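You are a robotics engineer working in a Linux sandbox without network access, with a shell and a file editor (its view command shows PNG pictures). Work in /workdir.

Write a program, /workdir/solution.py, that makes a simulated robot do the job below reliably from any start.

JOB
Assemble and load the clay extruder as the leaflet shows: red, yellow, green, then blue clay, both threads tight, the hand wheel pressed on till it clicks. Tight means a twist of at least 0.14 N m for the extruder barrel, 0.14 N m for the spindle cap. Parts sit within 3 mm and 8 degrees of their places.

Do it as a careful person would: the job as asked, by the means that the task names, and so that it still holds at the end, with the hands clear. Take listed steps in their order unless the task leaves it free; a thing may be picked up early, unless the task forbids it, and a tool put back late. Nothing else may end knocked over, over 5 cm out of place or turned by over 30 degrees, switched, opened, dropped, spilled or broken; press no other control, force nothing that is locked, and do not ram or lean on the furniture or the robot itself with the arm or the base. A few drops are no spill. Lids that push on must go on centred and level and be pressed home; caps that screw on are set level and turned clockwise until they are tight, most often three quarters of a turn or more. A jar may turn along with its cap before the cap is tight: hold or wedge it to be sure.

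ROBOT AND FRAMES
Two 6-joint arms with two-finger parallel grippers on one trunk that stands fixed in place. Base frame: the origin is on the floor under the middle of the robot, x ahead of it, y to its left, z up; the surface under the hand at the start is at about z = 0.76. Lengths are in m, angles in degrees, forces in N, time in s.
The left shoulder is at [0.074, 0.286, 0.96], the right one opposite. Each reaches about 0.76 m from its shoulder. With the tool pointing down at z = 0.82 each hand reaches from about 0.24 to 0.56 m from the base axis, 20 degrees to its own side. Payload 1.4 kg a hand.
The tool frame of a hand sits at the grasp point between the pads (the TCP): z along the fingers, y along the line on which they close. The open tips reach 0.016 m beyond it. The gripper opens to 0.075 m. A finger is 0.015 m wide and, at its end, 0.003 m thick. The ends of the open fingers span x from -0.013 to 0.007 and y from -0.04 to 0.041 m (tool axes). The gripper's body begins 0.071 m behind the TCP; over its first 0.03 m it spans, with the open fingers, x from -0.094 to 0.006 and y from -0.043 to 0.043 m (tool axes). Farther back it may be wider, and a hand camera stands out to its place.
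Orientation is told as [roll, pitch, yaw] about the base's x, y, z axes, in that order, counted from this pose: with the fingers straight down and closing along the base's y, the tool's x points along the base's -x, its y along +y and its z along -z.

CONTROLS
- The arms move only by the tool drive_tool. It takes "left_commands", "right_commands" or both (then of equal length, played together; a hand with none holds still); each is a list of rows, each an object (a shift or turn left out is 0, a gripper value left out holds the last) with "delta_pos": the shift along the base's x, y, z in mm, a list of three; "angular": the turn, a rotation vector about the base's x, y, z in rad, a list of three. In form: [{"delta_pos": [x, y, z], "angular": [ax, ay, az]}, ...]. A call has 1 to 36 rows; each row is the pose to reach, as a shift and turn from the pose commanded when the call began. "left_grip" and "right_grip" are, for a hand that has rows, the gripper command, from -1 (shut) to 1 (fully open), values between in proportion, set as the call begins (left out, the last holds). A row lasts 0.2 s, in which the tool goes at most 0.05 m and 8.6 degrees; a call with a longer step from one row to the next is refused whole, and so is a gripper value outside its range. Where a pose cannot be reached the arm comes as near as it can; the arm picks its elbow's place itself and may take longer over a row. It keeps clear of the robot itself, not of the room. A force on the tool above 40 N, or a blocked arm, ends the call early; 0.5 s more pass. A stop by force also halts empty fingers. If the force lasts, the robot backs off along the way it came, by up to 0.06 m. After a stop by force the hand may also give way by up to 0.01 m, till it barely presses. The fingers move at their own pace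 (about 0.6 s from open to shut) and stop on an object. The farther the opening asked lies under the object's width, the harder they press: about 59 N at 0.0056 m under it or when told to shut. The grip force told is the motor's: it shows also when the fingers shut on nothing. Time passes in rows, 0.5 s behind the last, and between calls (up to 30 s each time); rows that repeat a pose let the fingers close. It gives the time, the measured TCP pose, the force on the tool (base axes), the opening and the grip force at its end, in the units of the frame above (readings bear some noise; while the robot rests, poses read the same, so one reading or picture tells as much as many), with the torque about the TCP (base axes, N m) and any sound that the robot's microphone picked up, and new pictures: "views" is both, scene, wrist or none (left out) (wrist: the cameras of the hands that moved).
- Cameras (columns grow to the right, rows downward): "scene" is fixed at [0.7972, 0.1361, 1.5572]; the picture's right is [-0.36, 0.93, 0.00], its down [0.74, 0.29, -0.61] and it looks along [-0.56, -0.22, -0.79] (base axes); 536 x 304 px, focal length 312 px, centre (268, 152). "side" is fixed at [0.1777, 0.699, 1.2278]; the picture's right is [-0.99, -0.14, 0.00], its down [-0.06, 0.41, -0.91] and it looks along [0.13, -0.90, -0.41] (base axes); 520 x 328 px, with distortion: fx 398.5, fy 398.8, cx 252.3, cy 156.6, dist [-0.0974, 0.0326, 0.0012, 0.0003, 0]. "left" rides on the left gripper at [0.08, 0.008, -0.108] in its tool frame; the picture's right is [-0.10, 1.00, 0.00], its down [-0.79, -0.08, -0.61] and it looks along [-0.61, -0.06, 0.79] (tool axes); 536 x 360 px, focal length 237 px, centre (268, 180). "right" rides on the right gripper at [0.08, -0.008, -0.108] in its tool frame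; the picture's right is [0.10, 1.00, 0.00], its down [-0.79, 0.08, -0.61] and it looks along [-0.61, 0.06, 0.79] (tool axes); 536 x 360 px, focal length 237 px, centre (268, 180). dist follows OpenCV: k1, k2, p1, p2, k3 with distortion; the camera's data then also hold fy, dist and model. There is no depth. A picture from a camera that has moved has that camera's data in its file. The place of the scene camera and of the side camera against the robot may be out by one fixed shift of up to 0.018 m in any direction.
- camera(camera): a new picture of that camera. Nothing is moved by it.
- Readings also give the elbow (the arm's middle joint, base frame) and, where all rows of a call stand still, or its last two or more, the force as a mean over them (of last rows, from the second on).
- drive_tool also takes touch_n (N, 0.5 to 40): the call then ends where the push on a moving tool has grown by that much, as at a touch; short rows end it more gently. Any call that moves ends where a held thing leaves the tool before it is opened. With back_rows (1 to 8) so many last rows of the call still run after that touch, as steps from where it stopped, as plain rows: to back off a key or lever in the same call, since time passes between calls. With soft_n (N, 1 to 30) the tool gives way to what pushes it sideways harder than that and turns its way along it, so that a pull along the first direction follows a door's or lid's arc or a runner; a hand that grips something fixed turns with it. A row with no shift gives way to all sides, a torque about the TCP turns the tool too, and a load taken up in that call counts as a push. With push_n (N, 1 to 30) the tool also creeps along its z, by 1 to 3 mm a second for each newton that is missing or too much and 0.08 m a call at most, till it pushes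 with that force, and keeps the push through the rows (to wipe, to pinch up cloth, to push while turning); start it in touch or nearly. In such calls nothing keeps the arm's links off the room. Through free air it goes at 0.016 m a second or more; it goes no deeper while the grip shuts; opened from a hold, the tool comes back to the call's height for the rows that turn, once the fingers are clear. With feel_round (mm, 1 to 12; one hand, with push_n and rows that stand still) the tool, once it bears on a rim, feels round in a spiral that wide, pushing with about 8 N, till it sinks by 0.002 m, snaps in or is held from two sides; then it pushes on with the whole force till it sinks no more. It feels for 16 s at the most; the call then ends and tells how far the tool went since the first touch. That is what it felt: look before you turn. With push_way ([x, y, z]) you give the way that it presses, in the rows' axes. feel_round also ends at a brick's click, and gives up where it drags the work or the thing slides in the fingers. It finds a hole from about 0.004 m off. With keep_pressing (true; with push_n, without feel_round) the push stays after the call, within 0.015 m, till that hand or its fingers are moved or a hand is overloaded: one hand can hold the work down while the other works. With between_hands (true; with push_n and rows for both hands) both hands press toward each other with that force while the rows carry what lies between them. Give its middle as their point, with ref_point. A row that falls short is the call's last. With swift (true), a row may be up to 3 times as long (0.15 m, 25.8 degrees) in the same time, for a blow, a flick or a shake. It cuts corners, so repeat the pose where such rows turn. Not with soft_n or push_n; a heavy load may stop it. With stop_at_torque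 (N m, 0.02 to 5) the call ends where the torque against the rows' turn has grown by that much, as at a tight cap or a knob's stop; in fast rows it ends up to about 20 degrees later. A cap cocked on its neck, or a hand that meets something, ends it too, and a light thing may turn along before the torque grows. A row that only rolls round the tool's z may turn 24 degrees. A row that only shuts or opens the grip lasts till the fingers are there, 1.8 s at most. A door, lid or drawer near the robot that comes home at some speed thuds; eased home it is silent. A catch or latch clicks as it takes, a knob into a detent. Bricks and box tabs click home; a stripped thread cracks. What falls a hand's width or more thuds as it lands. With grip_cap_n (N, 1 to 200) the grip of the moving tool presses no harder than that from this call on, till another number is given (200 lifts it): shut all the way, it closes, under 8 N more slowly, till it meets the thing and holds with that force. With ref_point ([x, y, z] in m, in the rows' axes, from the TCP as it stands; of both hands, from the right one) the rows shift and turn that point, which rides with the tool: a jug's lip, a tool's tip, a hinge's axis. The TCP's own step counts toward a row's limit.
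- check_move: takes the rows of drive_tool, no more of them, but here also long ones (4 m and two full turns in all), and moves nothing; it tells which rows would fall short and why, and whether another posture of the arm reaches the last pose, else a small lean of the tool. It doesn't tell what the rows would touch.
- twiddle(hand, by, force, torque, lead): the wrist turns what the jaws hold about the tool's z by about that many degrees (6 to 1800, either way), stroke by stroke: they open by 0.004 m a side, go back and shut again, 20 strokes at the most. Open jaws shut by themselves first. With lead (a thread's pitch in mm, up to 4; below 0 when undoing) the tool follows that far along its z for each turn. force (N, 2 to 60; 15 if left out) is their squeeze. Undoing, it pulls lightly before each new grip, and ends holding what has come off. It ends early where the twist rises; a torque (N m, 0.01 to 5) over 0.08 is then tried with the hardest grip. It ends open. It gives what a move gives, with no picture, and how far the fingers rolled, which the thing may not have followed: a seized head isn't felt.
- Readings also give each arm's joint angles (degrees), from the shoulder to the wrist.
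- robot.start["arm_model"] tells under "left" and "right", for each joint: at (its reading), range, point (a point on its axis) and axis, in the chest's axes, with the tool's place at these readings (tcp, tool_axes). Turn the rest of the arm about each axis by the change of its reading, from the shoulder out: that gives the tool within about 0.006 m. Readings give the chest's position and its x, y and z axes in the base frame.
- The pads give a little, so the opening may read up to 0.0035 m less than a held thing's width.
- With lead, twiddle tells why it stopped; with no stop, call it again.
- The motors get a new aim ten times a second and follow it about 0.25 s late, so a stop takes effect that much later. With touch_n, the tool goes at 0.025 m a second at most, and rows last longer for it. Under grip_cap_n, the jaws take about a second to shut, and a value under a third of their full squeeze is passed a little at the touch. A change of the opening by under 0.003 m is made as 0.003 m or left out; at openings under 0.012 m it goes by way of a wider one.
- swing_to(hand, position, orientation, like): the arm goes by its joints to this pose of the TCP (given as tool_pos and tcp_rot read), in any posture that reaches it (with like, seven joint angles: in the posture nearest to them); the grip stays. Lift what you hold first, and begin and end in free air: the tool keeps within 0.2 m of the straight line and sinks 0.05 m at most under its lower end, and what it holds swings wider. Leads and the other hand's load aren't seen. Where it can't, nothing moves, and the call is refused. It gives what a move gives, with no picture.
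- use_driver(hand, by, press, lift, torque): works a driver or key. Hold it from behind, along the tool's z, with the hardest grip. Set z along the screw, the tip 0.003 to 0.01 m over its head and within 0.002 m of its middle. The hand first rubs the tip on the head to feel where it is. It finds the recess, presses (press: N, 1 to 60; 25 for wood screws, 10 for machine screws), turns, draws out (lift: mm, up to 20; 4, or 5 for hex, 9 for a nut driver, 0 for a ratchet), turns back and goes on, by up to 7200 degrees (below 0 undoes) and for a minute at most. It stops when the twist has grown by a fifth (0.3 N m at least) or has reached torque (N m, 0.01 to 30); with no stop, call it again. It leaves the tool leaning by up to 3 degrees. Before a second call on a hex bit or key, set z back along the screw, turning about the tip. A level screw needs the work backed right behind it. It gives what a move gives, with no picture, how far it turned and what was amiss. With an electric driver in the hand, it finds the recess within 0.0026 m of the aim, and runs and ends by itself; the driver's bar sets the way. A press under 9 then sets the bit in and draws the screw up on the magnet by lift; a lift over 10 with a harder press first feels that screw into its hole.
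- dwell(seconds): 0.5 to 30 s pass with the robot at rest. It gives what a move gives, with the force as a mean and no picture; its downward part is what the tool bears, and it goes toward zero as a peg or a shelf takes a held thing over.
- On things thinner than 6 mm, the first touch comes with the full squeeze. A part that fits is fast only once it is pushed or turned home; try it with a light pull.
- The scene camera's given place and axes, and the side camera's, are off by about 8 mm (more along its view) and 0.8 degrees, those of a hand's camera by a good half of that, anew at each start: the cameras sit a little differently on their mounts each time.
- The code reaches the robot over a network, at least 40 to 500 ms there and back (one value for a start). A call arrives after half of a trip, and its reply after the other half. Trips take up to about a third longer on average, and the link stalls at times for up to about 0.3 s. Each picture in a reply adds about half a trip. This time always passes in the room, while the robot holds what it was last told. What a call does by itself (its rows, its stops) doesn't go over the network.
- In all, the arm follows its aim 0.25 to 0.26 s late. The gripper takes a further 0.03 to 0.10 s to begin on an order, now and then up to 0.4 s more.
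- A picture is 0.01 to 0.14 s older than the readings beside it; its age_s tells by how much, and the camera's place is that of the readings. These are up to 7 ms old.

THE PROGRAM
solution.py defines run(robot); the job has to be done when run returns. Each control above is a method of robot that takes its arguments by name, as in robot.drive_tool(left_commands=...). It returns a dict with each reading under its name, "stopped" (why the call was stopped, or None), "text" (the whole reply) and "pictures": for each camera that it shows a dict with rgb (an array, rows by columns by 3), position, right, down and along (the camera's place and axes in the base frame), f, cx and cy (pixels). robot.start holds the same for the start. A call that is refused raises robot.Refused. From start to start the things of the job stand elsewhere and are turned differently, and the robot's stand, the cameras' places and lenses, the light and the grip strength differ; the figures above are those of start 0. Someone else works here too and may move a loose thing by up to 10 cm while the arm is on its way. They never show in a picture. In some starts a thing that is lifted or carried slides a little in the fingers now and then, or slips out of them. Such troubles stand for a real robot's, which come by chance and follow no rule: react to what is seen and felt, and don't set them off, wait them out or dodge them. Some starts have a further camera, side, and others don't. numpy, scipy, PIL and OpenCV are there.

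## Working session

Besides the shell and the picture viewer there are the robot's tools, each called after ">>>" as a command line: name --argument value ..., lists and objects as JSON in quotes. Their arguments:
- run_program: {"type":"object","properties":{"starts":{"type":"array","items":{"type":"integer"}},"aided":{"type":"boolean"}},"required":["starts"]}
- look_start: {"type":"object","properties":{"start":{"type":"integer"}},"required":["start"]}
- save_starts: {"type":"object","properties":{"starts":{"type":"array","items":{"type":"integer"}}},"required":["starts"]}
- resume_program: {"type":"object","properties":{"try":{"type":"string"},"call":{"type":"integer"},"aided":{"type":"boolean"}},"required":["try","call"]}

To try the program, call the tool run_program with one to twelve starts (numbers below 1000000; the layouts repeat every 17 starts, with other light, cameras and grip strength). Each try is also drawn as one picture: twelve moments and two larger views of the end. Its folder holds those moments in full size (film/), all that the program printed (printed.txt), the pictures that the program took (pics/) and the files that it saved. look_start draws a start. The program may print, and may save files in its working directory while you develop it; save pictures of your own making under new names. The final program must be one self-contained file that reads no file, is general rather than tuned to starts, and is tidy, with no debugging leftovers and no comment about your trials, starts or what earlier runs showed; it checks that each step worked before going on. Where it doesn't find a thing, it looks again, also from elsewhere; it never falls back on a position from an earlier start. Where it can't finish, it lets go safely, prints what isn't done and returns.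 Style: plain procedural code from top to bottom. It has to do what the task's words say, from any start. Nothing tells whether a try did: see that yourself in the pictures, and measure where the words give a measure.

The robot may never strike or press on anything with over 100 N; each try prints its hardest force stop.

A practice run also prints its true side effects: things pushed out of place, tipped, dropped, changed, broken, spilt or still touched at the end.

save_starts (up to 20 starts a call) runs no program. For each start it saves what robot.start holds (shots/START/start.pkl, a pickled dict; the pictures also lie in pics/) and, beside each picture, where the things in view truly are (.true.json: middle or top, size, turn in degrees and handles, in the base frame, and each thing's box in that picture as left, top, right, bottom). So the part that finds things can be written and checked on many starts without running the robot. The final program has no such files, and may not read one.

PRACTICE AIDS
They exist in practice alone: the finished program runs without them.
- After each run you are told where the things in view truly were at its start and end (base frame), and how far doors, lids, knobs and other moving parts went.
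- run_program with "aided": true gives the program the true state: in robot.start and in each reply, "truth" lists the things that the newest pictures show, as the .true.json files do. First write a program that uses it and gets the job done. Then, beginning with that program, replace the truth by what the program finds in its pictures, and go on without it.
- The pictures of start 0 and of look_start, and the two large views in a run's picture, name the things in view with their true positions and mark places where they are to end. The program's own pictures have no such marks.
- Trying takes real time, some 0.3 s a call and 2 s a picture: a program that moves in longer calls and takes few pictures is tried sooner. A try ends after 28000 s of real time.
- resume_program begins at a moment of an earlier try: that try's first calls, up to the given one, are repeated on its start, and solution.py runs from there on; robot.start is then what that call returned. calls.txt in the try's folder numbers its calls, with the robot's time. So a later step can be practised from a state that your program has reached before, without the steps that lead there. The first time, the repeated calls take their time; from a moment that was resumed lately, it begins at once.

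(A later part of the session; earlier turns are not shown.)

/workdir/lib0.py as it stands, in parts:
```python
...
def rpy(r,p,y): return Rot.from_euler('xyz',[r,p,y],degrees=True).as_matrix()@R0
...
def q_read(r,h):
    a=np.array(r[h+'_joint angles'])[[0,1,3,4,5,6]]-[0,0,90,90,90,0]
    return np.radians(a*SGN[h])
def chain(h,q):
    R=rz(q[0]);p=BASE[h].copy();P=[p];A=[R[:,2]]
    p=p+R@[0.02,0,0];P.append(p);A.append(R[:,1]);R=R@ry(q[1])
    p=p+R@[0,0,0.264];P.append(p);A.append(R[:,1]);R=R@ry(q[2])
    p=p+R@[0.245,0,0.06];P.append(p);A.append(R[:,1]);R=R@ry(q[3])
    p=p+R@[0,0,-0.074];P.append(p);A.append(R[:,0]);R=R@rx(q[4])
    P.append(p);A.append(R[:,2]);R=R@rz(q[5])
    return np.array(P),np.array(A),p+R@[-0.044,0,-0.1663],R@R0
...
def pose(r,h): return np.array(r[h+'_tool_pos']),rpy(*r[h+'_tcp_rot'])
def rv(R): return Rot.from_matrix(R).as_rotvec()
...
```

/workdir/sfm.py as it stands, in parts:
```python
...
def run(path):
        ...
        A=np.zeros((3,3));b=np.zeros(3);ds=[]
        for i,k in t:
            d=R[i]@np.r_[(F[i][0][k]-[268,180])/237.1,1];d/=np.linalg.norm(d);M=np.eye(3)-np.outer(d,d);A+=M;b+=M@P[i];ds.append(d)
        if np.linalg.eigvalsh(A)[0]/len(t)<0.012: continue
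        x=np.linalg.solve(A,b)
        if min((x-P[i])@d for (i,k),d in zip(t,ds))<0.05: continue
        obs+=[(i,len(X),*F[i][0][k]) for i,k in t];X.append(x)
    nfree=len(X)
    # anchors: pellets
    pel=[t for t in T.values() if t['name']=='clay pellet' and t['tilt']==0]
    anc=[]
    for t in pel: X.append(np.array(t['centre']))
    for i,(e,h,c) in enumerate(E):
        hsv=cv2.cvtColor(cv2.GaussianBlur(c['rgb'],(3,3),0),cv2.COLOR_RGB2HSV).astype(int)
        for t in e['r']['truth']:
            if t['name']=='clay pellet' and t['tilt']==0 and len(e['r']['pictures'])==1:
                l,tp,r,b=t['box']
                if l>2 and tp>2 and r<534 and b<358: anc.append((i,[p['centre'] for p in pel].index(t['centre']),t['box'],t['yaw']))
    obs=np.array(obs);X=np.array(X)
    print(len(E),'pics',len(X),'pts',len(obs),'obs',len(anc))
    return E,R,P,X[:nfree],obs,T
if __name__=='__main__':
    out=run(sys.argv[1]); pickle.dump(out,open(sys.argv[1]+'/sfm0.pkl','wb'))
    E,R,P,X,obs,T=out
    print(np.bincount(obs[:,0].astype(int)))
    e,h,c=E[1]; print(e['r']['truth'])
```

```bash
cd /workdir; python3 - <<'E'
s=open('sfm.py').read()
a=s.index("    # anchors");b=s.index("if __name__")
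s=s[:a]+'''    obs=np.array(obs);X=np.array(X)
    print(len(E),'pics',len(X),'pts',len(obs),'obs')
    return E,R,P,X,obs,T
def ba(R,P,X,obs,fixed,it=30,sc=(8,4,2,1,0.5)):
    R0_,P0=R.copy(),P.copy();R=R.copy();P=P.copy();X=X.copy();X0=X.copy()
    I=obs[:,0].astype(int);J=obs[:,1].astype(int);n=len(R);m=len(X)
    import scipy.sparse as sp, scipy.sparse.linalg as sl
    for s in sc:
      for _ in range(5):
        D=X[J]-P[I];Y=np.einsum('nji,nj->ni',R[I],D);z=np.maximum(Y[:,2],0.02)
        r=Y[:,:2]/z[:,None]*237.1+[268,180]-obs[:,2:4]
        w=1/np.sqrt(1+(r**2).sum(1)/s**2)/0.4*obs[:,4]
        Jp=np.zeros((len(I),2,3));Jp[:,0,0]=Jp[:,1,1]=237.1/z;Jp[:,:,2]=-237.1*Y[:,:2]/z[:,None]**2
        JX=np.einsum('nij,nkj->nik',Jp,R[I])*w[:,None,None]
        Jw=np.cross(JX,D[:,None,:])
        rows=np.repeat(np.arange(2*len(I)),9)
        cols=np.repeat(np.c_[6*I[:,None]+np.arange(6),6*n+3*J[:,None]+np.arange(3)],2,axis=0).ravel()
        A=sp.csr_matrix((np.concatenate([-JX,Jw,JX],2).ravel(),(rows,cols)),shape=(2*len(I),6*n+3*m))
        pw=np.r_[np.tile([1/.02]*3+[1/.1]*3,n),np.repeat(np.where(fixed,1/.0003,1/.3),3)]
        pr=np.r_[np.c_[P-P0,[rv(a@b.T) for a,b in zip(R,R0_)]].ravel(),(X-X0).ravel()]
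        d=-sl.spsolve((A.T@A+sp.diags(pw**2)).tocsc(),A.T@(r*w[:,None]).ravel()+pw**2*pr)
        dc=d[:6*n].reshape(n,6);P+=dc[:,:3];R=Rot.from_rotvec(dc[:,3:]).as_matrix()@R;X+=d[6*n:].reshape(m,3)
      print(s,np.percentile(np.linalg.norm(r,axis=1),[50,75,90]))
    return R,P,X,r
def anchors(E,R,P,X,obs,T):
    pel=[np.array(t['centre']) for t in T.values() if t['name']=='clay pellet' and t['tilt']==0]
    add=[]
    for i,(e,h,c) in enumerate(E):
        hsv=cv2.cvtColor(cv2.GaussianBlur(c['rgb'],(3,3),0),cv2.COLOR_RGB2HSV).astype(int);H,S,V=hsv.transpose(2,0,1)
        blobs=[]
        for m in ((S>100)&((H<6)|(H>172)),(S>110)&(H>20)&(H<34)&(V>90),(S>90)&(H>55)&(H<78),(S>110)&(H>104)&(H<125)):
            n,lab,st,ce=cv2.connectedComponentsWithStats(m.astype(np.uint8))
            blobs+=[(ce[k]+.5,st[k]) for k in range(1,n) if st[k,4]>60 and st[k,0]>0 and st[k,1]>0 and st[k,0]+st[k,2]<536]
        for j,p in enumerate(pel):
            Y=R[i].T@(p-P[i])
            if Y[2]<.03: continue
            u=Y[:2]/Y[2]*237.1+[268,180];rad=.0105/Y[2]*237
            for ce,st in blobs:
                if np.linalg.norm(ce-u)<rad*1.5 and 0.8<st[4]/(np.pi*rad**2)<1.9: add.append((i,len(X)+j,*ce,1))
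    print(len(add),'anchors')
    return np.vstack([X,pel]),np.vstack([obs,add]),np.r_[np.zeros(len(X),bool),np.ones(len(pel),bool)]
if __name__=='__main__':
    E,R,P,X,obs,T=run(sys.argv[1]);obs=np.c_[obs,np.ones(len(obs))]
    R1,P1,X1,r=ba(R,P,X,obs,np.zeros(len(X),bool))
    X2,obs2,fx=anchors(E,R1,P1,X1,obs,T)
    R2,P2,X2,r=ba(R1,P1,X2,obs2,fx)
    print('anchor res',np.percentile(np.linalg.norm(r[len(obs):],axis=1),[50,75,90]))
    cnt=np.bincount(obs2[np.linalg.norm(r,axis=1)<1,0].astype(int),minlength=len(E))
    pickle.dump((E,R,P,R2,P2,cnt,T),open(sys.argv[1]+'/sfm.pkl','wb'))
    for i,(e,h,c) in enumerate(E):
        Rt=rpy(*e['r'][h+'_tcp_rot'])
        print(i,h,cnt[i],np.degrees(q_read(e['r'],h)).round(0),(Rt.T@(P2[i]-P[i])*1000).round(1),np.degrees(Rt.T@rv(R2[i]@R[i].T)).round(2))
'''
open('sfm.py','w').write(s)
E
time python3 sfm.py runs/004_start10
```

```text
49 pics 335 pts 2122 obs
8 [0.8608 1.8773 5.9113]
4 [0.6045 1.2786 5.0727]
2 [0.4453 1.0078 5.1262]
1 [0.3526 0.8903 5.5576]
0.5 [0.2874 0.8422 5.705 ]
68 anchors
8 [0.7362 1.5198 4.0541]
4 [0.552  1.1582 3.7237]
2 [0.4206 0.9605 4.5916]
1 [0.3563 0.8673 5.0679]
0.5 [0.2929 0.8543 4.9231]
anchor res [0.2737 0.5873 1.4076]
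0 left 6 [-35.  45. -30. -17.   0.  18.] [-33.9 -14.7 -12.5] [-0.96  8.05 -2.43]
1 left 26 [-35.  27.   6. -56.   5.  14.] [-5.3  4.2 -1.4] [1.47 4.29 0.15]
2 left 12 [-35.  39. -19. -32.  -4. -27.] [-0.6 19.4  1.2] [4.26 1.54 0.65]
3 left 25 [-35.  39. -26. -24.   1.  14.] [-14.5   8.4  -6.8] [2.3  4.71 0.45]
4 left 15 [-36.  49. -36. -23.   3.  26.] [-11.9   3.4   0.3] [ 0.72  4.09 -0.09]
5 left 22 [-35.  10.  31. -72.  -0.  -1.] [-2.3  8.1 -1. ] [2.03 3.28 0.01]
6 left 23 [-36.  56. -49. -15.   0.  13.] [-12.2  15.   -5.3] [3.   4.43 0.63]
7 left 6 [-17.  35.  -7. -34. -29. -73.] [-0.7  5.1  2.3] [ 2.78  1.12 -2.45]
8 left 7 [-22.  25.  11. -57. -30. -50.] [-76.2 -51.2 -35.7] [ -2.03  14.97 -11.21]
9 left 18 [-31.  14.  27. -77.  -9. -11.] [-1.9  4.4 -0.6] [ 2.01  2.98 -1.18]
10 left 25 [-43.  46. -38. -15.  11.  69.] [-11.2  -5.2   0.6] [-1.49  3.32  0.69]
11 left 22 [-32.  29.   2. -55.  -5. -12.] [-0.6  7.6  3.6] [ 2.28  2.6  -0.38]
12 left 25 [-43.  36. -10. -44.  34.  62.] [-4.6 -1.1  4.6] [-1.27  3.59  1.72]
13 left 12 [-47.  31.   1. -53.  30.  50.] [-5.8 -0.6  3.3] [-1.01  3.87  1.06]
14 left 11 [-22.  35. -11. -32. -24. -75.] [12.5 14.9  6.5] [ 3.72 -1.65 -0.75]
15 left 4 [-43.  29.   1. -39.   9.  42.] [-0.7 39.3 37.9] [ 6.81 -3.7   6.8 ]
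16 right 30 [ 39.  34. -12. -32.  -4. -22.] [-1.1 17.2  5.6] [-1.05 -1.54  2.83]
17 right 54 [ 34.  43. -25. -30.  12.  44.] [-4.  14.7  9.1] [ 1.14 -1.21  2.48]
18 right 44 [ 38.  29.   6. -67.  -7. -11.] [-1.5 15.6  2.5] [-0.9  -1.27  3.08]
19 right 53 [ 37.  10.  33. -79.  -2.  -2.] [-3.8 17.2 -0.5] [-0.42 -1.58  3.11]
20 right 60 [ 29.  55. -49. -17.  13.  60.] [-6.3  9.3  6.2] [ 2.69 -1.65  2.19]
21 right 52 [ 25.  49. -28. -30.  26.  62.] [ 0.5 12.3 10.3] [ 0.96 -0.13  1.85]
22 right 47 [ 40.  19.  21. -71.  -9. -13.] [-2.1 16.3  1.6] [-0.92 -1.53  3.17]
23 right 29 [ 32.  47. -33. -22.  18.  71.] [-3.2 11.8  8.4] [ 1.53 -0.41  2.27]
24 right 47 [ 36.  22.   6. -46.   5.  12.] [-4.5 13.1  4.1] [-0.08 -1.53  2.63]
25 right 33 [ 36.  52. -42. -19.  -6. -42.] [ 2.4 16.9  9.1] [-1.62 -1.21  2.61]
26 right 59 [ 31.  53. -43. -18.  11.  57.] [-3.4 13.1 10.4] [ 1.3  -0.92  2.31]
27 right 31 [ 35.  50. -41. -14.   4.  27.] [-4.8 13.5 11.3] [ 0.49 -1.66  2.65]
28 right 36 [ 42.  52. -43. -17. -16. -60.] [ 3.5 14.9 10. ] [-2.09 -1.16  2.96]
29 right 28 [ 56.  33.  -0. -48. -32. -58.] [11.8 10.5  5.6] [-1.79 -0.95  2.84]
30 right 61 [ 29.  31.   4. -64.  16.  24.] [-2.5 15.   5.4] [ 0.4  -1.25  2.51]
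31 right 35 [ 27.  51. -40. -20.  28.  77.] [-1.1 11.7  9. ] [ 1.42 -0.07  1.95]
32 right 47 [ 40.  42. -22. -38.  -0.  -2.] [-2.5 17.6  8.2] [-0.36 -1.63  3.05]
33 right 52 [ 40.  42. -22. -38.  -0.  -2.] [-2.5 17.6  8.7] [-0.31 -1.76  3.19]
34 right 50 [ 41.  42. -21. -38.  -0.  -2.] [-2.4 17.5  8.5] [-0.29 -1.75  3.13]
35 right 55 [ 41.  42. -21. -38.  -0.  -2.] [-2.7 17.6  7.8] [-0.25 -1.69  3.27]
36 right 38 [ 42.  42. -20. -38.   0.  -2.] [-2.6 17.2  8.4] [-0.22 -1.85  3.28]
37 right 43 [ 42.  42. -20. -37.   0.  -1.] [-2.7 17.2  8.1] [-0.23 -1.88  3.29]
38 right 33 [ 42.  42. -20. -37.   1.  -1.] [-2.9 17.   8.1] [-0.24 -1.86  3.33]
39 right 33 [ 42.  42. -20. -37.   1.  -1.] [-2.3 18.2  7.9] [-0.34 -1.82  3.01]
40 right 32 [ 42.  42. -20. -37.   1.  -1.] [-2.  19.3  7.6] [-0.41 -1.74  2.8 ]
41 right 43 [ 42.  42. -20. -37.   1.  -1.] [-1.7 19.5  7.7] [-0.49 -1.69  2.72]
42 right 42 [ 42.  42. -20. -37.   1.  -1.] [-1.5 19.6  7.5] [-0.53 -1.68  2.63]
43 right 49 [ 41.  42. -20. -37.   1.  -1.] [-1.2 19.3  7.9] [-0.53 -1.63  2.58]
44 right 39 [ 41.  42. -20. -37.   0.  -2.] [-0.9 19.8  7.9] [-0.53 -1.62  2.54]
45 right 31 [ 40.  42. -20. -37.  -0.  -2.] [-0.9 19.5  7.6] [-0.58 -1.55  2.51]
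46 right 43 [ 40.  42. -21. -37.  -0.  -2.] [-0.9 19.6  7.9] [-0.52 -1.46  2.52]
47 right 53 [ 40.  41. -21. -38.  -1.  -3.] [-1.6 19.8  7.7] [-0.52 -1.39  2.6 ]
48 right 54 [ 39.  41. -21. -39.  -1.  -3.] [-1.  19.7  7.7] [-0.59 -1.49  2.56]
real	0m23.143s
user	0m25.590s
sys	0m0.814s
```

```bash
cd /workdir; cat > vis0.py <<'E'
from lib0 import *
def camR(c): 
    u,_,v=np.linalg.svd(np.array([c['right'],c['down'],c['along']]).T); return u@v
F=237.1;C0=np.array([267.5,179.5])
def proj(P,R,X):
    Y=(np.asarray(X)-P)@R; return Y[...,:2]/np.maximum(Y[...,2:],1e-3)*F+C0
def rot(w): return Rot.from_rotvec(w).as_matrix()
def seg(a,b,step=0.004):
    a=np.array(a,float);b=np.array(b,float);n=max(2,int(np.linalg.norm(b-a)/step));t=(np.arange(n)+.5)/n
    return np.c_[a+t[:,None]*(b-a),np.tile((b-a)/np.linalg.norm(b-a),(n,1))]
def rect(x,y,z,n=None):
    c=[(-x,-y,z),(-x,y,z),(x,y,z),(x,-y,z)]
    out=[]
    for i in range(4):
        a=np.array(c[i]);b=np.array(c[(i+1)%4]);t=(np.arange(n)+.5)/n*.9+.05
        out.append(np.c_[a+t[:,None]*(b-a),np.tile((b-a)/np.linalg.norm(b-a),(n,1))])
    return np.vstack(out)
def ring(r,z,n=32):
    a=np.arange(n)*2*np.pi/n;c,s=np.cos(a),np.sin(a);return np.c_[r*c,r*s,0*a+z,-s,c,0*a]
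def hit_box(P,X,lo,hi):
    d=X-P;d[np.abs(d)<1e-9]=1e-9;a=(np.array(lo)-P)/d;b=(np.array(hi)-P)/d
    t0=np.minimum(a,b).max(1);t1=np.maximum(a,b).min(1);return (t0<t1)&(t0<1)&(t1>0)
def hit_cyl(P,X,r,z0,z1):
    d=X-P;A=(d[:,:2]**2).sum(1)+1e-12;B=d[:,:2]@P[:2];D=B*B-A*(P[:2]@P[:2]-r*r);s=np.sqrt(np.maximum(D,0))
    dz=np.where(np.abs(d[:,2])<1e-9,1e-9,d[:,2]);a=(z0-P[2])/dz;b=(z1-P[2])/dz
    t0=np.maximum((-B-s)/A,np.minimum(a,b));t1=np.minimum((-B+s)/A,np.maximum(a,b));return (D>0)&(t0<t1)&(t0<1)&(t1>0)
def search(img,uv,n,reach,prior=None):
    s=np.arange(-reach-1,reach+1.01,0.5);t=n[:,::-1]*[1,-1]
    prof=0
    for k in (-1,0,1):
        g=(uv[:,None]+s[None,:,None]*n[:,None]+k*t[:,None]).astype(np.float32)
        prof=prof+cv2.remap(img,g[...,0],g[...,1],cv2.INTER_LINEAR,borderMode=cv2.BORDER_REPLICATE)/3
    g=np.linalg.norm(prof[:,2:]-prof[:,:-2],axis=2);s=s[1:-1]
    pk=(g[:,1:-1]>=g[:,:-2])&(g[:,1:-1]>g[:,2:])
    sc=pk*np.sqrt(g[:,1:-1])*np.exp(-.5*(s[1:-1]/(prior or reach*.7))**2)
    k=sc.argmax(1)+1;i=np.arange(len(uv));a,b,c=g[i,k-1],g[i,k],g[i,k+1]
    off=s[k]+.5*np.clip(.5*(a-c)/np.minimum(a-2*b+c,-1e-6),-1,1)
    return off,b*(sc.max(1)>0)
def normals(P,R,M):
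    uv=proj(P,R,M[:,:3]);t=proj(P,R,M[:,:3]+1e-4*M[:,3:6])-uv;t/=np.linalg.norm(t,axis=1,keepdims=True)+1e-12
    return uv,t[:,::-1]*[1,-1]
def draw(im,uv,col,sc):
    for u in uv: cv2.circle(im,(int((u[0]+.5)*sc),int((u[1]+.5)*sc)),1,col,-1)
E
cat > t2.py <<'E'
from vis0 import *
E,R,P,R2,P2,cnt,T=pickle.load(open('runs/004_start10/sfm.pkl','rb'))
c0=np.array([.47,.01,.769]);ims=[]
for i in (17,18,26):
    im=cv2.resize(E[i][2]['rgb'],None,fx=3,fy=3,interpolation=cv2.INTER_CUBIC)
    for M,col in ((rect(.05,.06,0,20),(255,255,0)),(rect(.05,.06,.008,20),(255,0,0)),(rect(.025,.045,.044,20),(255,0,255)),(rect(.025,.045,.036,20),(0,0,255)),(ring(.016,.06),(255,0,0)),(ring(.012,.06),(0,255,0)),(ring(.016,.044),(0,255,0))):
        draw(im,proj(P2[i],R2[i],M[:,:3]+c0),col,3)
    u=(proj(P2[i],R2[i],c0+[0,0,.03])*3).astype(int);x=max(0,u[0]-280);y=max(0,u[1]-280);ims.append(im[y:y+560,x:x+560])
cv2.imwrite('v/a.png',np.hstack(ims)[:,:,::-1])
E
python3 t2.py
```

```text
(no output)
```

View /workdir/v/a.png

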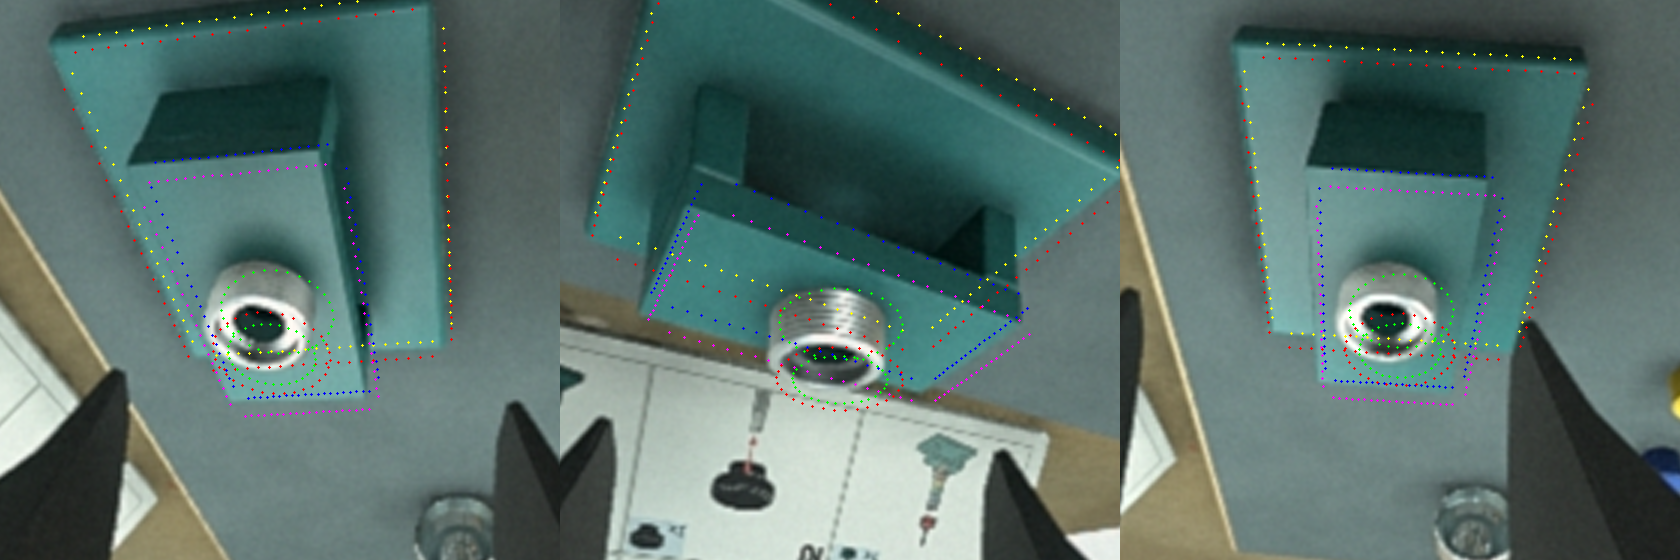

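```bash
cd /workdir; cat > t3.py <<'E'
from vis0 import *
from scipy.optimize import least_squares
import sys
E,R,P,R2,P2,cnt,T=pickle.load(open('runs/004_start10/sfm.pkl','rb'))
c0=np.array([.47,.01,.769])
names='bx by bz tx ty tz tl r ri hz mx my mz bx0 by0 rin zin'.split()
d0=np.array([.05,.06,.008,.025,.045,.044,.036,.015,.012,.06,.147,.297,0,.05,.06,.008,.054])
def model(d):
    bx,by,bz,tx,ty,tz,tl,r,ri,hz,mx,my,mz,bx0,by0,rin,zin=d
    parts=[rect(bx,by,bz,24),rect(bx0,by0,0,24),rect(tx,ty,tz,20),ring(r,hz),ring(ri,hz),rect(mx,my,mz,50)+[-.05,0,0,0,0,0]]
    return np.vstack(parts),np.concatenate([[i]*len(p) for i,p in enumerate(parts)])
def visible(Pc,X,d):
    bx,by,bz,tx,ty,tz,tl,r,ri,hz=d[:10];e=.0007
    return ~(hit_box(Pc,X,[-bx+e,-by+e,0],[bx-e,by-e,bz-e])|hit_box(Pc,X,[-tx+e,-ty+e,0],[tx-e,ty-e,tz-e])|hit_cyl(Pc,X,r+.001,tz,hz-e))
gm={}
for h in BASE:
    ims=[c['rgb'].max(2) for e,hh,c in E if hh==h]
    m=(np.percentile(ims,90,axis=0)<95).astype(np.uint8); m[:140]=0; m[285:,60:450]=1
    gm[h]=cv2.dilate(m,np.ones((9,9),np.uint8))
def prep(c):
    return cv2.GaussianBlur(c['rgb'].astype(np.float32),(0,0),0.6)
IM=[prep(c) for e,h,c in E]
def sel(i,Pc,Rc,d):
    M,g=model(d);uv,n=normals(Pc,Rc,M);Y=(M[:,:3]-Pc)@Rc
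    ok=visible(Pc,M[:,:3],d)&(Y[:,2]>.03)&(uv[:,0]>3)&(uv[:,0]<532)&(uv[:,1]>3)&(uv[:,1]<356)
    out=np.cross(M[:,3:],[0,0,1.]);out*=np.sign((out*M[:,:3]).sum(1))[:,None];front=(out*(Pc-M[:,:3])).sum(1)>0
    ok&=~((g==0)&front)&~((g==3)&front)
    ok[ok]&=gm[E[i][1]][uv[ok,1].astype(int),uv[ok,0].astype(int)]==0
    return np.flatnonzero(ok),uv[ok],n[ok],g[ok]
def coarse(i,Pc,Rc):
    k,uv,n,g=sel(i,Pc,Rc,d0);uv=uv[g<5];n=n[g<5];im=cv2.GaussianBlur(IM[i],(0,0),1.8)
    t=np.log(im[...,1]+8)-np.log(im[...,0]+8)
    gx=cv2.Sobel(t,cv2.CV_32F,1,0);gy=cv2.Sobel(t,cv2.CV_32F,0,1);best=(-1,)
    for dx in range(-36,37,2):
        for dy in range(-36,37,2):
            x=np.clip(uv[:,0]+dx,0,535).astype(int);y=np.clip(uv[:,1]+dy,0,359).astype(int)
            s=np.sqrt(np.abs(gx[y,x]*n[:,0]+gy[y,x]*n[:,1])).sum()
            if s>best[0]: best=(s,dx,dy)
    u=uv.mean(0);a=np.r_[(u-C0)/F,1];b=np.r_[(u+best[1:]-C0)/F,1]
    return Rc@rot(np.cross(b,a)/np.linalg.norm(a)/np.linalg.norm(b))
def refine(i,Pc,Rc,d,reaches):
    for reach in reaches:
        k,uv,n,g=sel(i,Pc,Rc,d);off,st=search(IM[i],uv,n,reach);tg=uv+off[:,None]*n;X=model(d)[0][k,:3]
        w=np.clip(st/8,0,1)
        f=lambda x:np.r_[w*((proj(Pc+x[:3]*.01,Rc@rot(x[3:]*.03),X)-tg)*n).sum(1),x*.5]
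        x=least_squares(f,np.zeros(6),loss='cauchy',f_scale=max(.4,reach/5)).x
        Pc=Pc+x[:3]*.01;Rc=Rc@rot(x[3:]*.03)
    return Pc,Rc,(k,tg,n,w,g),f(x)[:-6]
PP=[];RR=[];d=d0.copy()
for i in range(len(E)):
    Pc,Rc=P[i]-c0,R[i]
    if E[i][1]=='right': Pc,Rc=P2[i]-c0,R2[i]
    Rc=coarse(i,Pc,Rc);Pc,Rc,m,r=refine(i,Pc,Rc,d,(8,8,6,6,4,4,3));PP.append(Pc);RR.append(Rc)
for it in range(5):
    H=np.zeros((len(d),len(d)));b=np.zeros(len(d));res=[]
    for i in range(len(E)):
        PP[i],RR[i],(k,tg,n,w,g),r=refine(i,PP[i],RR[i],d,(4,2.5) if it<3 else (2,));res.append((np.median(abs(r)),np.mean(abs(r)<.6)))
        if i>33: continue
        f=lambda x:((proj(PP[i]+x[:3],RR[i]@rot(x[3:6]),model(d+x[6:])[0][k,:3])-tg)*n).sum(1)
        r0=f(np.zeros(6+len(d)));J=np.array([(f(e*1e-6)-r0)/1e-6 for e in np.eye(6+len(d))]).T;ww=w/np.sqrt(1+(r0/.6)**2)
        J*=ww[:,None];r0=r0*ww;Q=np.linalg.qr(J[:,:6])[0];A=J[:,6:]-Q@(Q.T@J[:,6:]);H+=A.T@A;b+=A.T@r0
    pw=np.full(len(d),1e5);pw[[9,12,13,14]]=1e10
    d=d-np.linalg.solve(H+np.diag(pw),b+pw*(d-d0));print(dict(zip(names,(d*1000).round(2).tolist())),np.median(res,0))
for i,(e,h,c) in enumerate(E):
    Rt=rpy(*e['r'][h+'_tcp_rot'])
    print(i,h,np.round(res[i],2),np.degrees(q_read(e['r'],h)).round(0),(Rt.T@(PP[i]+c0-P[i])*1000).round(1),np.degrees(Rt.T@rv(RR[i]@R[i].T)).round(2))
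pickle.dump((PP,RR,res,d),open('runs/004_start10/fit.pkl','wb'))
ims=[]
for i in (3,17,18):
    im=cv2.resize(E[i][2]['rgb'],None,fx=3,fy=3,interpolation=cv2.INTER_CUBIC)
    draw(im,sel(i,PP[i],RR[i],d)[1],(255,0,0),3)
    u=(proj(PP[i],RR[i],np.array([0,0,.03]))*3).astype(int);x=max(0,u[0]-280);y=max(0,u[1]-280);ims.append(im[y:y+560,x:x+560])
cv2.imwrite('v/a.png',np.hstack(ims)[:,:,::-1])
E
time python3 t3.py
```

```text
{'bx': 49.68, 'by': 59.86, 'bz': 9.19, 'tx': 24.67, 'ty': 45.17, 'tz': 44.67, 'tl': 36.0, 'r': 14.57, 'ri': 12.07, 'hz': 60.0, 'mx': 147.1, 'my': 296.66, 'mz': -0.0, 'bx0': 50.0, 'by0': 60.0, 'rin': 8.0, 'zin': 54.0} [0.3168 0.6774]
{'bx': 49.55, 'by': 59.86, 'bz': 9.91, 'tx': 24.5, 'ty': 45.33, 'tz': 45.13, 'tl': 36.0, 'r': 14.41, 'ri': 12.07, 'hz': 60.0, 'mx': 147.33, 'my': 296.94, 'mz': -0.0, 'bx0': 50.0, 'by0': 60.0, 'rin': 8.0, 'zin': 54.0} [0.272 0.764]
{'bx': 49.54, 'by': 59.92, 'bz': 10.37, 'tx': 24.44, 'ty': 45.46, 'tz': 45.49, 'tl': 36.0, 'r': 14.49, 'ri': 11.94, 'hz': 60.0, 'mx': 147.67, 'my': 297.64, 'mz': -0.0, 'bx0': 50.0, 'by0': 60.0, 'rin': 8.0, 'zin': 54.0} [0.2248 0.825 ]
{'bx': 49.56, 'by': 59.96, 'bz': 10.57, 'tx': 24.44, 'ty': 45.52, 'tz': 45.68, 'tl': 36.0, 'r': 14.59, 'ri': 11.8, 'hz': 60.0, 'mx': 147.88, 'my': 298.01, 'mz': -0.0, 'bx0': 50.0, 'by0': 60.0, 'rin': 8.0, 'zin': 54.0} [0.267  0.8256]
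{'bx': 49.59, 'by': 60.01, 'bz': 10.74, 'tx': 24.44, 'ty': 45.58, 'tz': 45.84, 'tl': 36.0, 'r': 14.71, 'ri': 11.67, 'hz': 60.0, 'mx': 148.11, 'my': 298.51, 'mz': -0.0, 'bx0': 50.0, 'by0': 60.0, 'rin': 8.0, 'zin': 54.0} [0.2221 0.8615]
0 left [0.19 0.89] [-35.  45. -30. -17.   0.  18.] [ 4.3  2.1 -3.5] [0.16 1.03 0.81]
1 left [0.16 0.88] [-35.  27.   6. -56.   5.  14.] [ 7.7  1.8 -4.5] [0.03 1.16 1.01]
2 left [0.25 0.83] [-35.  39. -19. -32.  -4. -27.] [ 4.1  1.7 -2.6] [0.48 0.73 0.82]
3 left [0.21 0.87] [-35.  39. -26. -24.   1.  14.] [ 4.4  1.5 -3.7] [0.31 1.02 0.97]
4 left [0.2  0.87] [-36.  49. -36. -23.   3.  26.] [ 2.5  4.2 -2.3] [0.11 1.06 0.76]
5 left [0.23 0.84] [-35.  10.  31. -72.  -0.  -1.] [ 8.1  2.1 -2.6] [0.07 0.77 1.22]
6 left [0.24 0.84] [-36.  56. -49. -15.   0.  13.] [ 1.9  4.7 -2.8] [0.4  1.06 0.72]
7 left [0.33 0.67] [-17.  35.  -7. -34. -29. -73.] [ -8.4  -0.6 -14.2] [ 0.79  4.   -0.17]
8 left [0.2  0.85] [-22.  25.  11. -57. -30. -50.] [ 7.5  2.8 -5.1] [0.85 0.55 0.69]
9 left [0.24 0.78] [-31.  14.  27. -77.  -9. -11.] [ 7.9  3.6 -3.5] [0.42 0.63 1.12]
10 left [0.16 0.89] [-43.  46. -38. -15.  11.  69.] [ 2.1  2.5 -1.8] [-0.36  0.8   0.81]
11 left [0.46 0.61] [-32.  29.   2. -55.  -5. -12.] [  6.4  -4.4 -13.3] [-0.77  2.32 -0.52]
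12 left [0.25 0.86] [-43.  36. -10. -44.  34.  62.] [4.1 5.3 0.2] [-0.11  0.46  1.37]
13 left [0.24 0.87] [-47.  31.   1. -53.  30.  50.] [ 6.4  5.5 -0.3] [-0.29  0.48  1.31]
14 left [0.22 0.85] [-22.  35. -11. -32. -24. -75.] [ 5.3  0.8 -5.2] [0.55 0.26 0.53]
15 left [0.23 0.87] [-43.  29.   1. -39.   9.  42.] [ 5.2  3.  -0.7] [-0.32  0.83  0.75]
16 right [0.2  0.89] [ 39.  34. -12. -32.  -4. -22.] [13.8 24.2  6.4] [-0.2  -4.69  3.3 ]
17 right [0.27 0.81] [ 34.  43. -25. -30.  12.  44.] [-3.6 26.5  4. ] [ 3.56 -1.85  1.93]
18 right [0.24 0.78] [ 38.  29.   6. -67.  -7. -11.] [ 7.9 23.8 -1.3] [ 0.63 -4.36  2.99]
19 right [0.25 0.78] [ 37.  10.  33. -79.  -2.  -2.] [ 6.6 27.  -1.7] [ 1.32 -4.42  2.77]
20 right [0.23 0.87] [ 29.  55. -49. -17.  13.  60.] [-8.8 20.7 -4.7] [ 5.24 -1.58  1.97]
21 right [0.3  0.77] [ 25.  49. -28. -30.  26.  62.] [-2.8 24.1  1.4] [ 3.68 -0.1   1.24]
22 right [0.41 0.67] [ 40.  19.  21. -71.  -9. -13.] [10.1 23.4 -5.7] [ 0.55 -4.24  3.25]
23 right [0.26 0.86] [ 32.  47. -33. -22.  18.  71.] [-9.2 25.6  1.3] [4.74 0.24 1.89]
24 right [0.22 0.9 ] [ 36.  22.   6. -46.   5.  12.] [ 5.  25.7  5. ] [ 2.11 -3.87  2.38]
25 right [0.35 0.66] [ 36.  52. -42. -19.  -6. -42.] [-1.3 21.1 -4. ] [-0.8   1.61  3.03]
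26 right [0.28 0.8 ] [ 31.  53. -43. -18.  11.  57.] [-5.2 27.1  0.6] [ 4.31 -0.89  2.31]
27 right [0.29 0.89] [ 35.  50. -41. -14.   4.  27.] [ 0.6 26.1  7.9] [ 2.72 -3.08  2.65]
28 right [0.27 0.85] [ 42.  52. -43. -17. -16. -60.] [14.8 14.4  2.6] [-2.91 -3.27  3.98]
29 right [0.32 0.74] [ 56.  33.  -0. -48. -32. -58.] [20.8 16.8  0.1] [-1.6 -3.2  4.1]
30 right [0.22 0.85] [ 29.  31.   4. -64.  16.  24.] [ 0.6 25.   0.2] [ 2.53 -2.91  1.6 ]
31 right [0.22 0.87] [ 27.  51. -40. -20.  28.  77.] [-8.4 21.2 -0.3] [3.72 0.72 1.1 ]
32 right [0.22 0.93] [ 40.  42. -22. -38.  -0.  -2.] [ 6.  27.1  4.3] [ 1.34 -3.86  2.94]
33 right [0.19 0.91] [ 40.  42. -22. -38.  -0.  -2.] [ 5.9 27.   4.7] [ 1.39 -3.96  3.08]
34 right [0.21 0.86] [ 41.  42. -21. -38.  -0.  -2.] [ 6.3 27.9  5.6] [ 1.58 -4.13  3.23]
35 right [0.22 0.85] [ 41.  42. -21. -38.  -0.  -2.] [ 6.5 27.8  5.8] [ 1.68 -4.23  3.27]
36 right [0.2  0.84] [ 42.  42. -20. -38.   0.  -2.] [ 6.2 27.8  6.1] [ 1.71 -4.28  3.3 ]
37 right [0.2  0.88] [ 42.  42. -20. -37.   0.  -1.] [ 6.1 28.   6.7] [ 1.74 -4.35  3.33]
38 right [0.19 0.83] [ 42.  42. -20. -37.   1.  -1.] [ 9.7 31.4  5.1] [ 1.58 -4.04  3.32]
39 right [0.21 0.89] [ 42.  42. -20. -37.   1.  -1.] [ 6.6 29.3  7.1] [ 1.73 -4.31  3.07]
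40 right [0.2  0.87] [ 42.  42. -20. -37.   1.  -1.] [ 7.  30.1  6.9] [ 1.6  -4.28  2.85]
41 right [0.23 0.88] [ 42.  42. -20. -37.   1.  -1.] [ 7.6 30.1  7.2] [ 1.52 -4.29  2.72]
42 right [0.2  0.87] [ 42.  42. -20. -37.   1.  -1.] [ 7.5 30.3  6.4] [ 1.49 -4.15  2.67]
43 right [0.23 0.84] [ 41.  42. -20. -37.   1.  -1.] [ 7.8 29.8  6.4] [ 1.44 -4.1   2.64]
44 right [0.17 0.89] [ 41.  42. -20. -37.   0.  -2.] [ 8.  30.   5.7] [ 1.41 -4.03  2.59]
45 right [0.22 0.85] [ 40.  42. -20. -37.  -0.  -2.] [ 8.5 30.   5.4] [ 1.42 -4.04  2.61]
46 right [0.22 0.88] [ 40.  42. -21. -37.  -0.  -2.] [ 8.  30.1  5.1] [ 1.4  -3.88  2.75]
47 right [0.2  0.92] [ 40.  41. -21. -38.  -1.  -3.] [ 7.5 28.8  3.7] [ 1.15 -3.71  2.48]
48 right [0.21 0.93] [ 39.  41. -21. -39.  -1.  -3.] [ 7.7 28.8  3.4] [ 1.05 -3.76  2.49]
real	0m10.454s
user	0m10.069s
sys	0m0.350s
```

View /workdir/v/a.png

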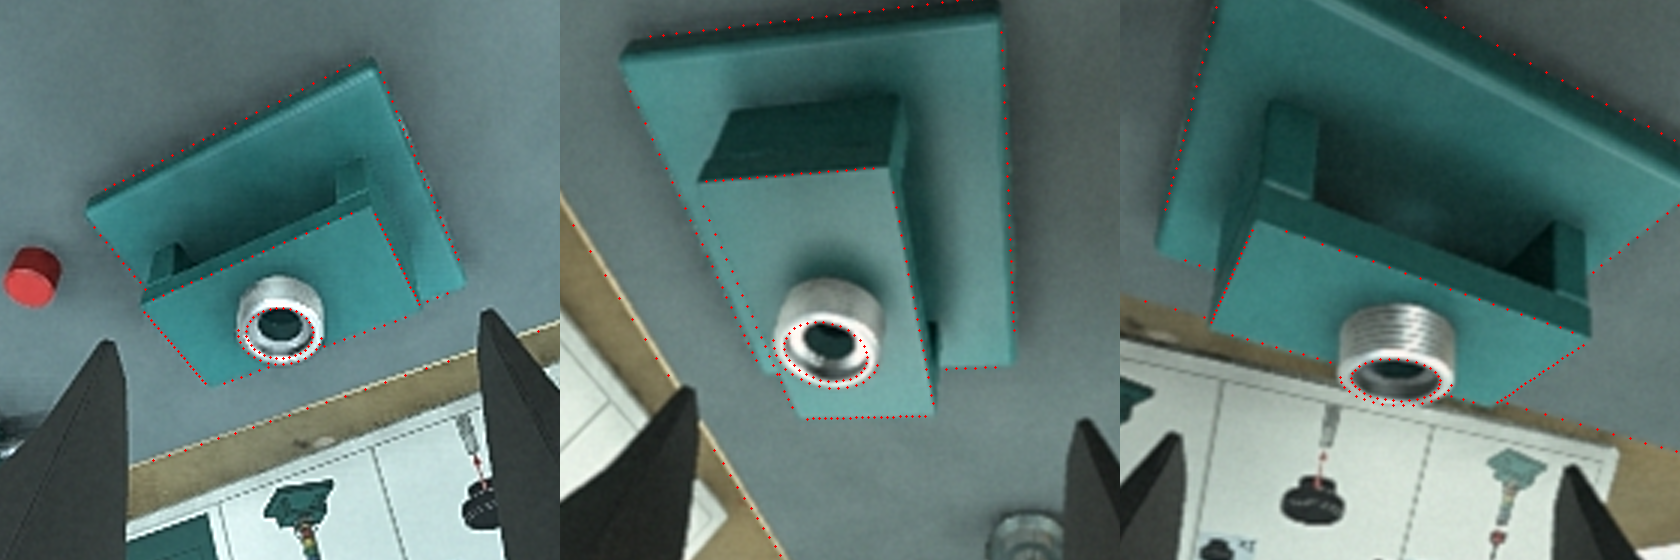

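```bash
cd /workdir; cat > t4.py <<'E'
from vis0 import *
from scipy.optimize import least_squares
E,R,P,R2,P2,cnt,T=pickle.load(open('runs/004_start10/sfm.pkl','rb'))
PP,RR,res,d=pickle.load(open('runs/004_start10/fit.pkl','rb'));c0=np.array([.47,.01,.769])
def gtorque(h,q):
    Pj,A,p,Rt=chain(h,q)
    ms=[(1.2,(Pj[1]+Pj[2])/2,1),(1.0,(Pj[2]+Pj[3])/2,2),(.45,(Pj[3]+Pj[4])/2,3),(.4,Pj[4],4),(.8,p+Rt@[-.04,0,-.09],5)]
    return np.array([sum(np.cross(x-Pj[j],[0,0,-9.81*m])@A[j] for m,x,k in ms if k>=j) for j in range(6)])
for h in BASE:
    I=[i for i in range(len(E)) if E[i][1]==h and res[i][1]>.72 and i!=38]
    Q=[ik(h,*pose(E[i][0]['r'],h)) for i in I];QC=[ik(h,*E[i][0]['cmd'][h]) for i in I]
    G=[gtorque(h,q) for q in Q]
    M=[]
    for i in I:
        p,Rt=pose(E[i][0]['r'],h);M.append((Rt.T@(P[i]-p),Rt.T@R[i]))
    print('mount spread',np.std([m[0] for m in M],0),np.mean([m[0] for m in M],0))
    for mode in range(3):
        def f(x,show=False):
            out=[]
            for i,q,qc,g,(mp,mR) in zip(I,Q,QC,G,M):
                qt=q+np.radians(x[:6]+(mode>0)*x[12:18]*g+(mode>1)*x[18:24]*np.degrees(qc-q))
                p,Rt=fk(h,qt);Pc=p+Rt@(mp+x[6:9]*.001);Rc=Rt@rot(np.radians(x[9:12]))@mR
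                e=Rt.T@(Pc-Rc@(RR[i].T@(PP[i]-[0,0,.04]))-c0-[0,0,.04])*1000
                out.append(np.r_[e,np.degrees(Rt.T@rv(Rc@RR[i].T))/.25])
            if show: return np.array(out)*[1,1,1,.25,.25,.25]
            return np.r_[np.ravel(out),x[:6]/3,x[6:9]/3,x[9:12]/.4,x[12:18]/.5,x[18:]/.3]
        s=least_squares(f,np.zeros(24),loss='soft_l1');r=f(s.x,True)
        print(h,mode,'rms',r.std(0).round(2));print('   off',s.x[:6].round(2),'mount',s.x[6:12].round(2),'grav',s.x[12:18].round(2),'err',s.x[18:].round(2))
    print(np.c_[I,r.round(2),np.degrees(np.array(QC)-Q).round(1)])
print(G[0])
E
python3 t4.py
```

```text
mount spread [0.0002 0.0001 0.0002] [ 0.0797  0.0082 -0.108 ]
left 0 rms [1.19 1.15 1.12 0.16 0.19 0.16]
   off [ 0.35  0.02  0.59 -0.03 -0.32 -1.17] mount [ 3.48 -0.85 -3.91  0.11  0.31  0.05] grav [0. 0. 0. 0. 0. 0.] err [0. 0. 0. 0. 0. 0.]
left 1 rms [1.09 1.13 1.14 0.14 0.19 0.16]
   off [ 0.33  0.43  0.77 -0.11 -0.32 -1.17] mount [ 3.38 -0.72 -4.56  0.1   0.33  0.05] grav [ 0.   -0.03 -0.03 -0.11 -0.29 -0.  ] err [0. 0. 0. 0. 0. 0.]
left 2 rms [0.62 0.8  1.01 0.13 0.19 0.19]
   off [ 0.28 -0.22 -1.03  0.27 -0.25 -1.12] mount [ 4.03 -0.62 -3.63  0.15  0.23  0.04] grav [-0.    0.04  0.23 -0.1  -0.2   0.  ] err [-0.3  -0.02  0.06 -0.05 -0.07 -0.05]
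[[ 0.   -0.52  1.61  0.35  0.05 -0.06  0.05 -0.3   1.2  -0.9  -1.3   0.7   1.3 ]
 [ 1.   -1.34  1.28  1.4   0.14 -0.01 -0.05  0.1  -1.9   1.3  -2.2   1.3  -0.9 ]
 [ 2.    1.13 -0.45  0.15  0.06 -0.07  0.12  0.5   1.2  -0.8   1.3  -1.3  -1.2 ]
 [ 3.   -0.67  1.5   0.8   0.01 -0.17  0.04  0.2   0.6  -1.1   1.5   1.3   1.2 ]
 [ 4.    0.48 -0.88 -0.54  0.04 -0.22  0.17 -0.1   1.7  -1.8   1.3   1.    0.9 ]
 [ 5.   -0.6   0.42 -0.87  0.17  0.18 -0.27  0.2  -1.7   1.1  -2.4  -1.1  -0.8 ]
 [ 6.    0.58 -0.58 -0.1  -0.07 -0.35  0.13 -0.3   2.1  -2.6   2.7   1.2   0.9 ]
 [ 8.    0.52 -0.79  1.32 -0.2  -0.1  -0.22 -0.5  -2.4   1.5  -2.1  -0.1   1.6 ]
 [ 9.   -0.33  0.19 -0.1  -0.01  0.15 -0.33 -0.4  -1.6   0.6  -1.2   1.4   1.1 ]
 [10.    0.09  0.   -0.03  0.   -0.04  0.2  -0.2   1.2  -0.5   1.1   1.4   1.2 ]
 [12.    0.16 -0.38 -1.18 -0.22  0.25 -0.17 -0.4   1.5  -1.1   1.5   1.6   1.4 ]
 [13.   -0.48  0.2  -0.58 -0.24  0.3  -0.07 -0.2  -1.4   0.8  -1.7  -1.5  -1.3 ]
 [14.    0.2  -0.54  2.45 -0.02 -0.1   0.2   0.3   1.5  -1.3   1.4  -1.5  -1.3 ]
 [15.    0.24 -0.16 -1.17  0.12  0.25  0.28 -0.2  -2.2   1.5  -1.7   1.5   1.3 ]]
mount spread [0.0004 0.0002 0.0002] [ 0.0795 -0.0085 -0.1083]
right 0 rms [3.34 2.69 1.7  0.33 0.26 0.33]
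   off [ 1.4  -3.54  6.07 -6.39 -1.55 -4.14] mount [ 2.41 12.26  0.19  0.57 -0.17 -0.05] grav [0. 0. 0. 0. 0. 0.] err [0. 0. 0. 0. 0. 0.]
right 1 rms [2.39 2.51 1.79 0.38 0.3  0.35]
   off [ 1.44 -5.95  6.4  -5.74 -1.42 -4.16] mount [ 2.88 11.77  2.81  0.72 -0.14 -0.05] grav [-0.    0.2  -0.12 -0.26  0.57 -0.  ] err [0. 0. 0. 0. 0. 0.]
right 2 rms [1.97 1.98 1.77 0.32 0.27 0.28]
   off [ 1.4  -5.96  7.   -5.65 -1.45 -4.18] mount [ 3.43 12.12  2.24  0.71 -0.24 -0.06] grav [ 0.    0.21 -0.27 -0.33  0.32 -0.  ] err [-0.36 -0.06 -0.05 -0.08 -0.17 -0.11]
[[16.   -0.01  0.17  0.44  0.19  0.45 -0.28  0.1   1.3  -1.1  -1.4  -1.   -0.9 ]
 [17.    1.09  0.2  -0.9   0.37 -0.09  0.09 -0.4   1.8  -1.7  -0.3   0.8   1.1 ]
 [18.    0.88  2.4   0.85 -0.29 -0.07  0.57  0.4  -2.1   1.2  -1.8  -1.1  -1.1 ]
 [19.    1.5  -1.25  0.32 -0.27 -0.56  0.57 -0.1  -1.7   1.6  -2.4   0.7   0.8 ]
 [20.    3.53  5.64  7.03 -0.95  0.73  0.03 -0.4   1.5   0.4   1.2   1.1   1.1 ]
 [21.   -1.32  0.88  3.14 -0.17 -0.06  0.23 -0.1  -2.   -0.7  -1.6   1.1   0.6 ]
 [23.    1.34 -0.64  0.17 -0.52 -0.33 -0.18 -0.3   1.9  -1.8   1.6   0.9   1.  ]
 [24.    3.47 -0.29 -0.32  0.23 -0.23  0.13  0.5  -1.9   0.9  -1.2  -1.   -1.4 ]
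 [26.   -2.1  -1.51  1.97 -0.13 -0.1  -0.19 -0.5   0.7   0.    0.2   0.9   1.2 ]
 [27.   -0.48 -0.96 -1.13  0.52  0.15 -0.09  0.3  -1.7  -0.1   1.6  -0.9  -1.  ]
 [28.   -2.51  7.4  -1.15  0.86  0.39 -0.22  0.3   1.6  -1.2  -1.3  -1.   -1.1 ]
 [29.   -8.3   3.2  -1.07 -0.6   0.42  1.07  0.   -1.9  -0.9  -1.8  -1.2   1.  ]
 [30.    1.87  3.47  1.53  0.38 -0.35  0.37 -0.4  -2.    0.4  -0.7   1.4   1.2 ]
 [31.   -0.61 -1.26  2.8  -0.04 -0.25  0.11 -0.4   1.7  -1.    1.6   1.    1.2 ]
 [32.   -0.29  0.08  0.35  0.05 -0.21  0.08  0.5  -1.4   0.9  -0.5  -0.6  -0.4 ]
 [33.   -0.39  0.27 -0.03  0.06 -0.17 -0.03  0.5  -1.1   1.4  -0.4  -0.2  -0.1 ]
 [34.   -0.41 -0.06 -0.63 -0.05 -0.04 -0.15  0.5  -0.7   1.1   0.1   0.1   0.2 ]
 [35.   -0.27 -0.42 -0.7  -0.05  0.02 -0.1   0.7  -0.2   0.6   0.5   0.5   0.6 ]
 [36.   -0.33 -0.03 -1.16 -0.03 -0.01 -0.16  0.5   0.2   1.    0.8   0.9   0.9 ]
 [37.   -0.12 -0.11 -1.64 -0.01  0.04 -0.23  0.5   0.6   0.9   1.1   1.    0.9 ]
 [39.   -0.05 -0.47 -1.76 -0.06  0.09 -0.17  0.1   0.6   0.7   0.5   0.6   0.6 ]
 [40.    0.1  -1.2  -1.49 -0.01  0.14 -0.07 -0.1   0.2   0.2   0.2   0.2   0.2 ]
 [41.    0.11 -0.32 -1.47 -0.01  0.23 -0.11 -0.5  -0.2  -0.2  -0.1  -0.   -0.1 ]
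 [42.    0.24 -0.57 -0.63 -0.04  0.18 -0.08 -0.5  -0.7  -0.4  -0.7  -0.4  -0.5 ]
 [43.    0.31  0.1  -0.54 -0.07  0.19 -0.08 -0.5  -1.   -0.9  -0.9  -0.8  -0.6 ]
 [44.    0.26 -0.36  0.21 -0.07  0.17 -0.01 -0.5  -1.5  -1.2  -1.1  -0.9  -0.8 ]
 [45.    0.15 -0.17  0.65 -0.12  0.21  0.03 -0.5  -1.9  -1.4  -1.3  -0.9  -0.5 ]
 [46.   -0.12 -0.08  0.61 -0.15  0.07 -0.1  -0.4  -2.3  -1.   -1.6  -1.   -0.9 ]
 [47.   -0.61  0.02  1.09  0.01 -0.2   0.23 -0.3  -2.   -1.3  -1.   -1.2  -1.  ]
 [48.   -0.26  0.51  1.44  0.07 -0.12  0.2  -0.5  -2.3  -1.5  -1.2  -0.9  -0.7 ]]
[ 0.     10.2207  5.4962  0.2367  0.025   0.0002]
```

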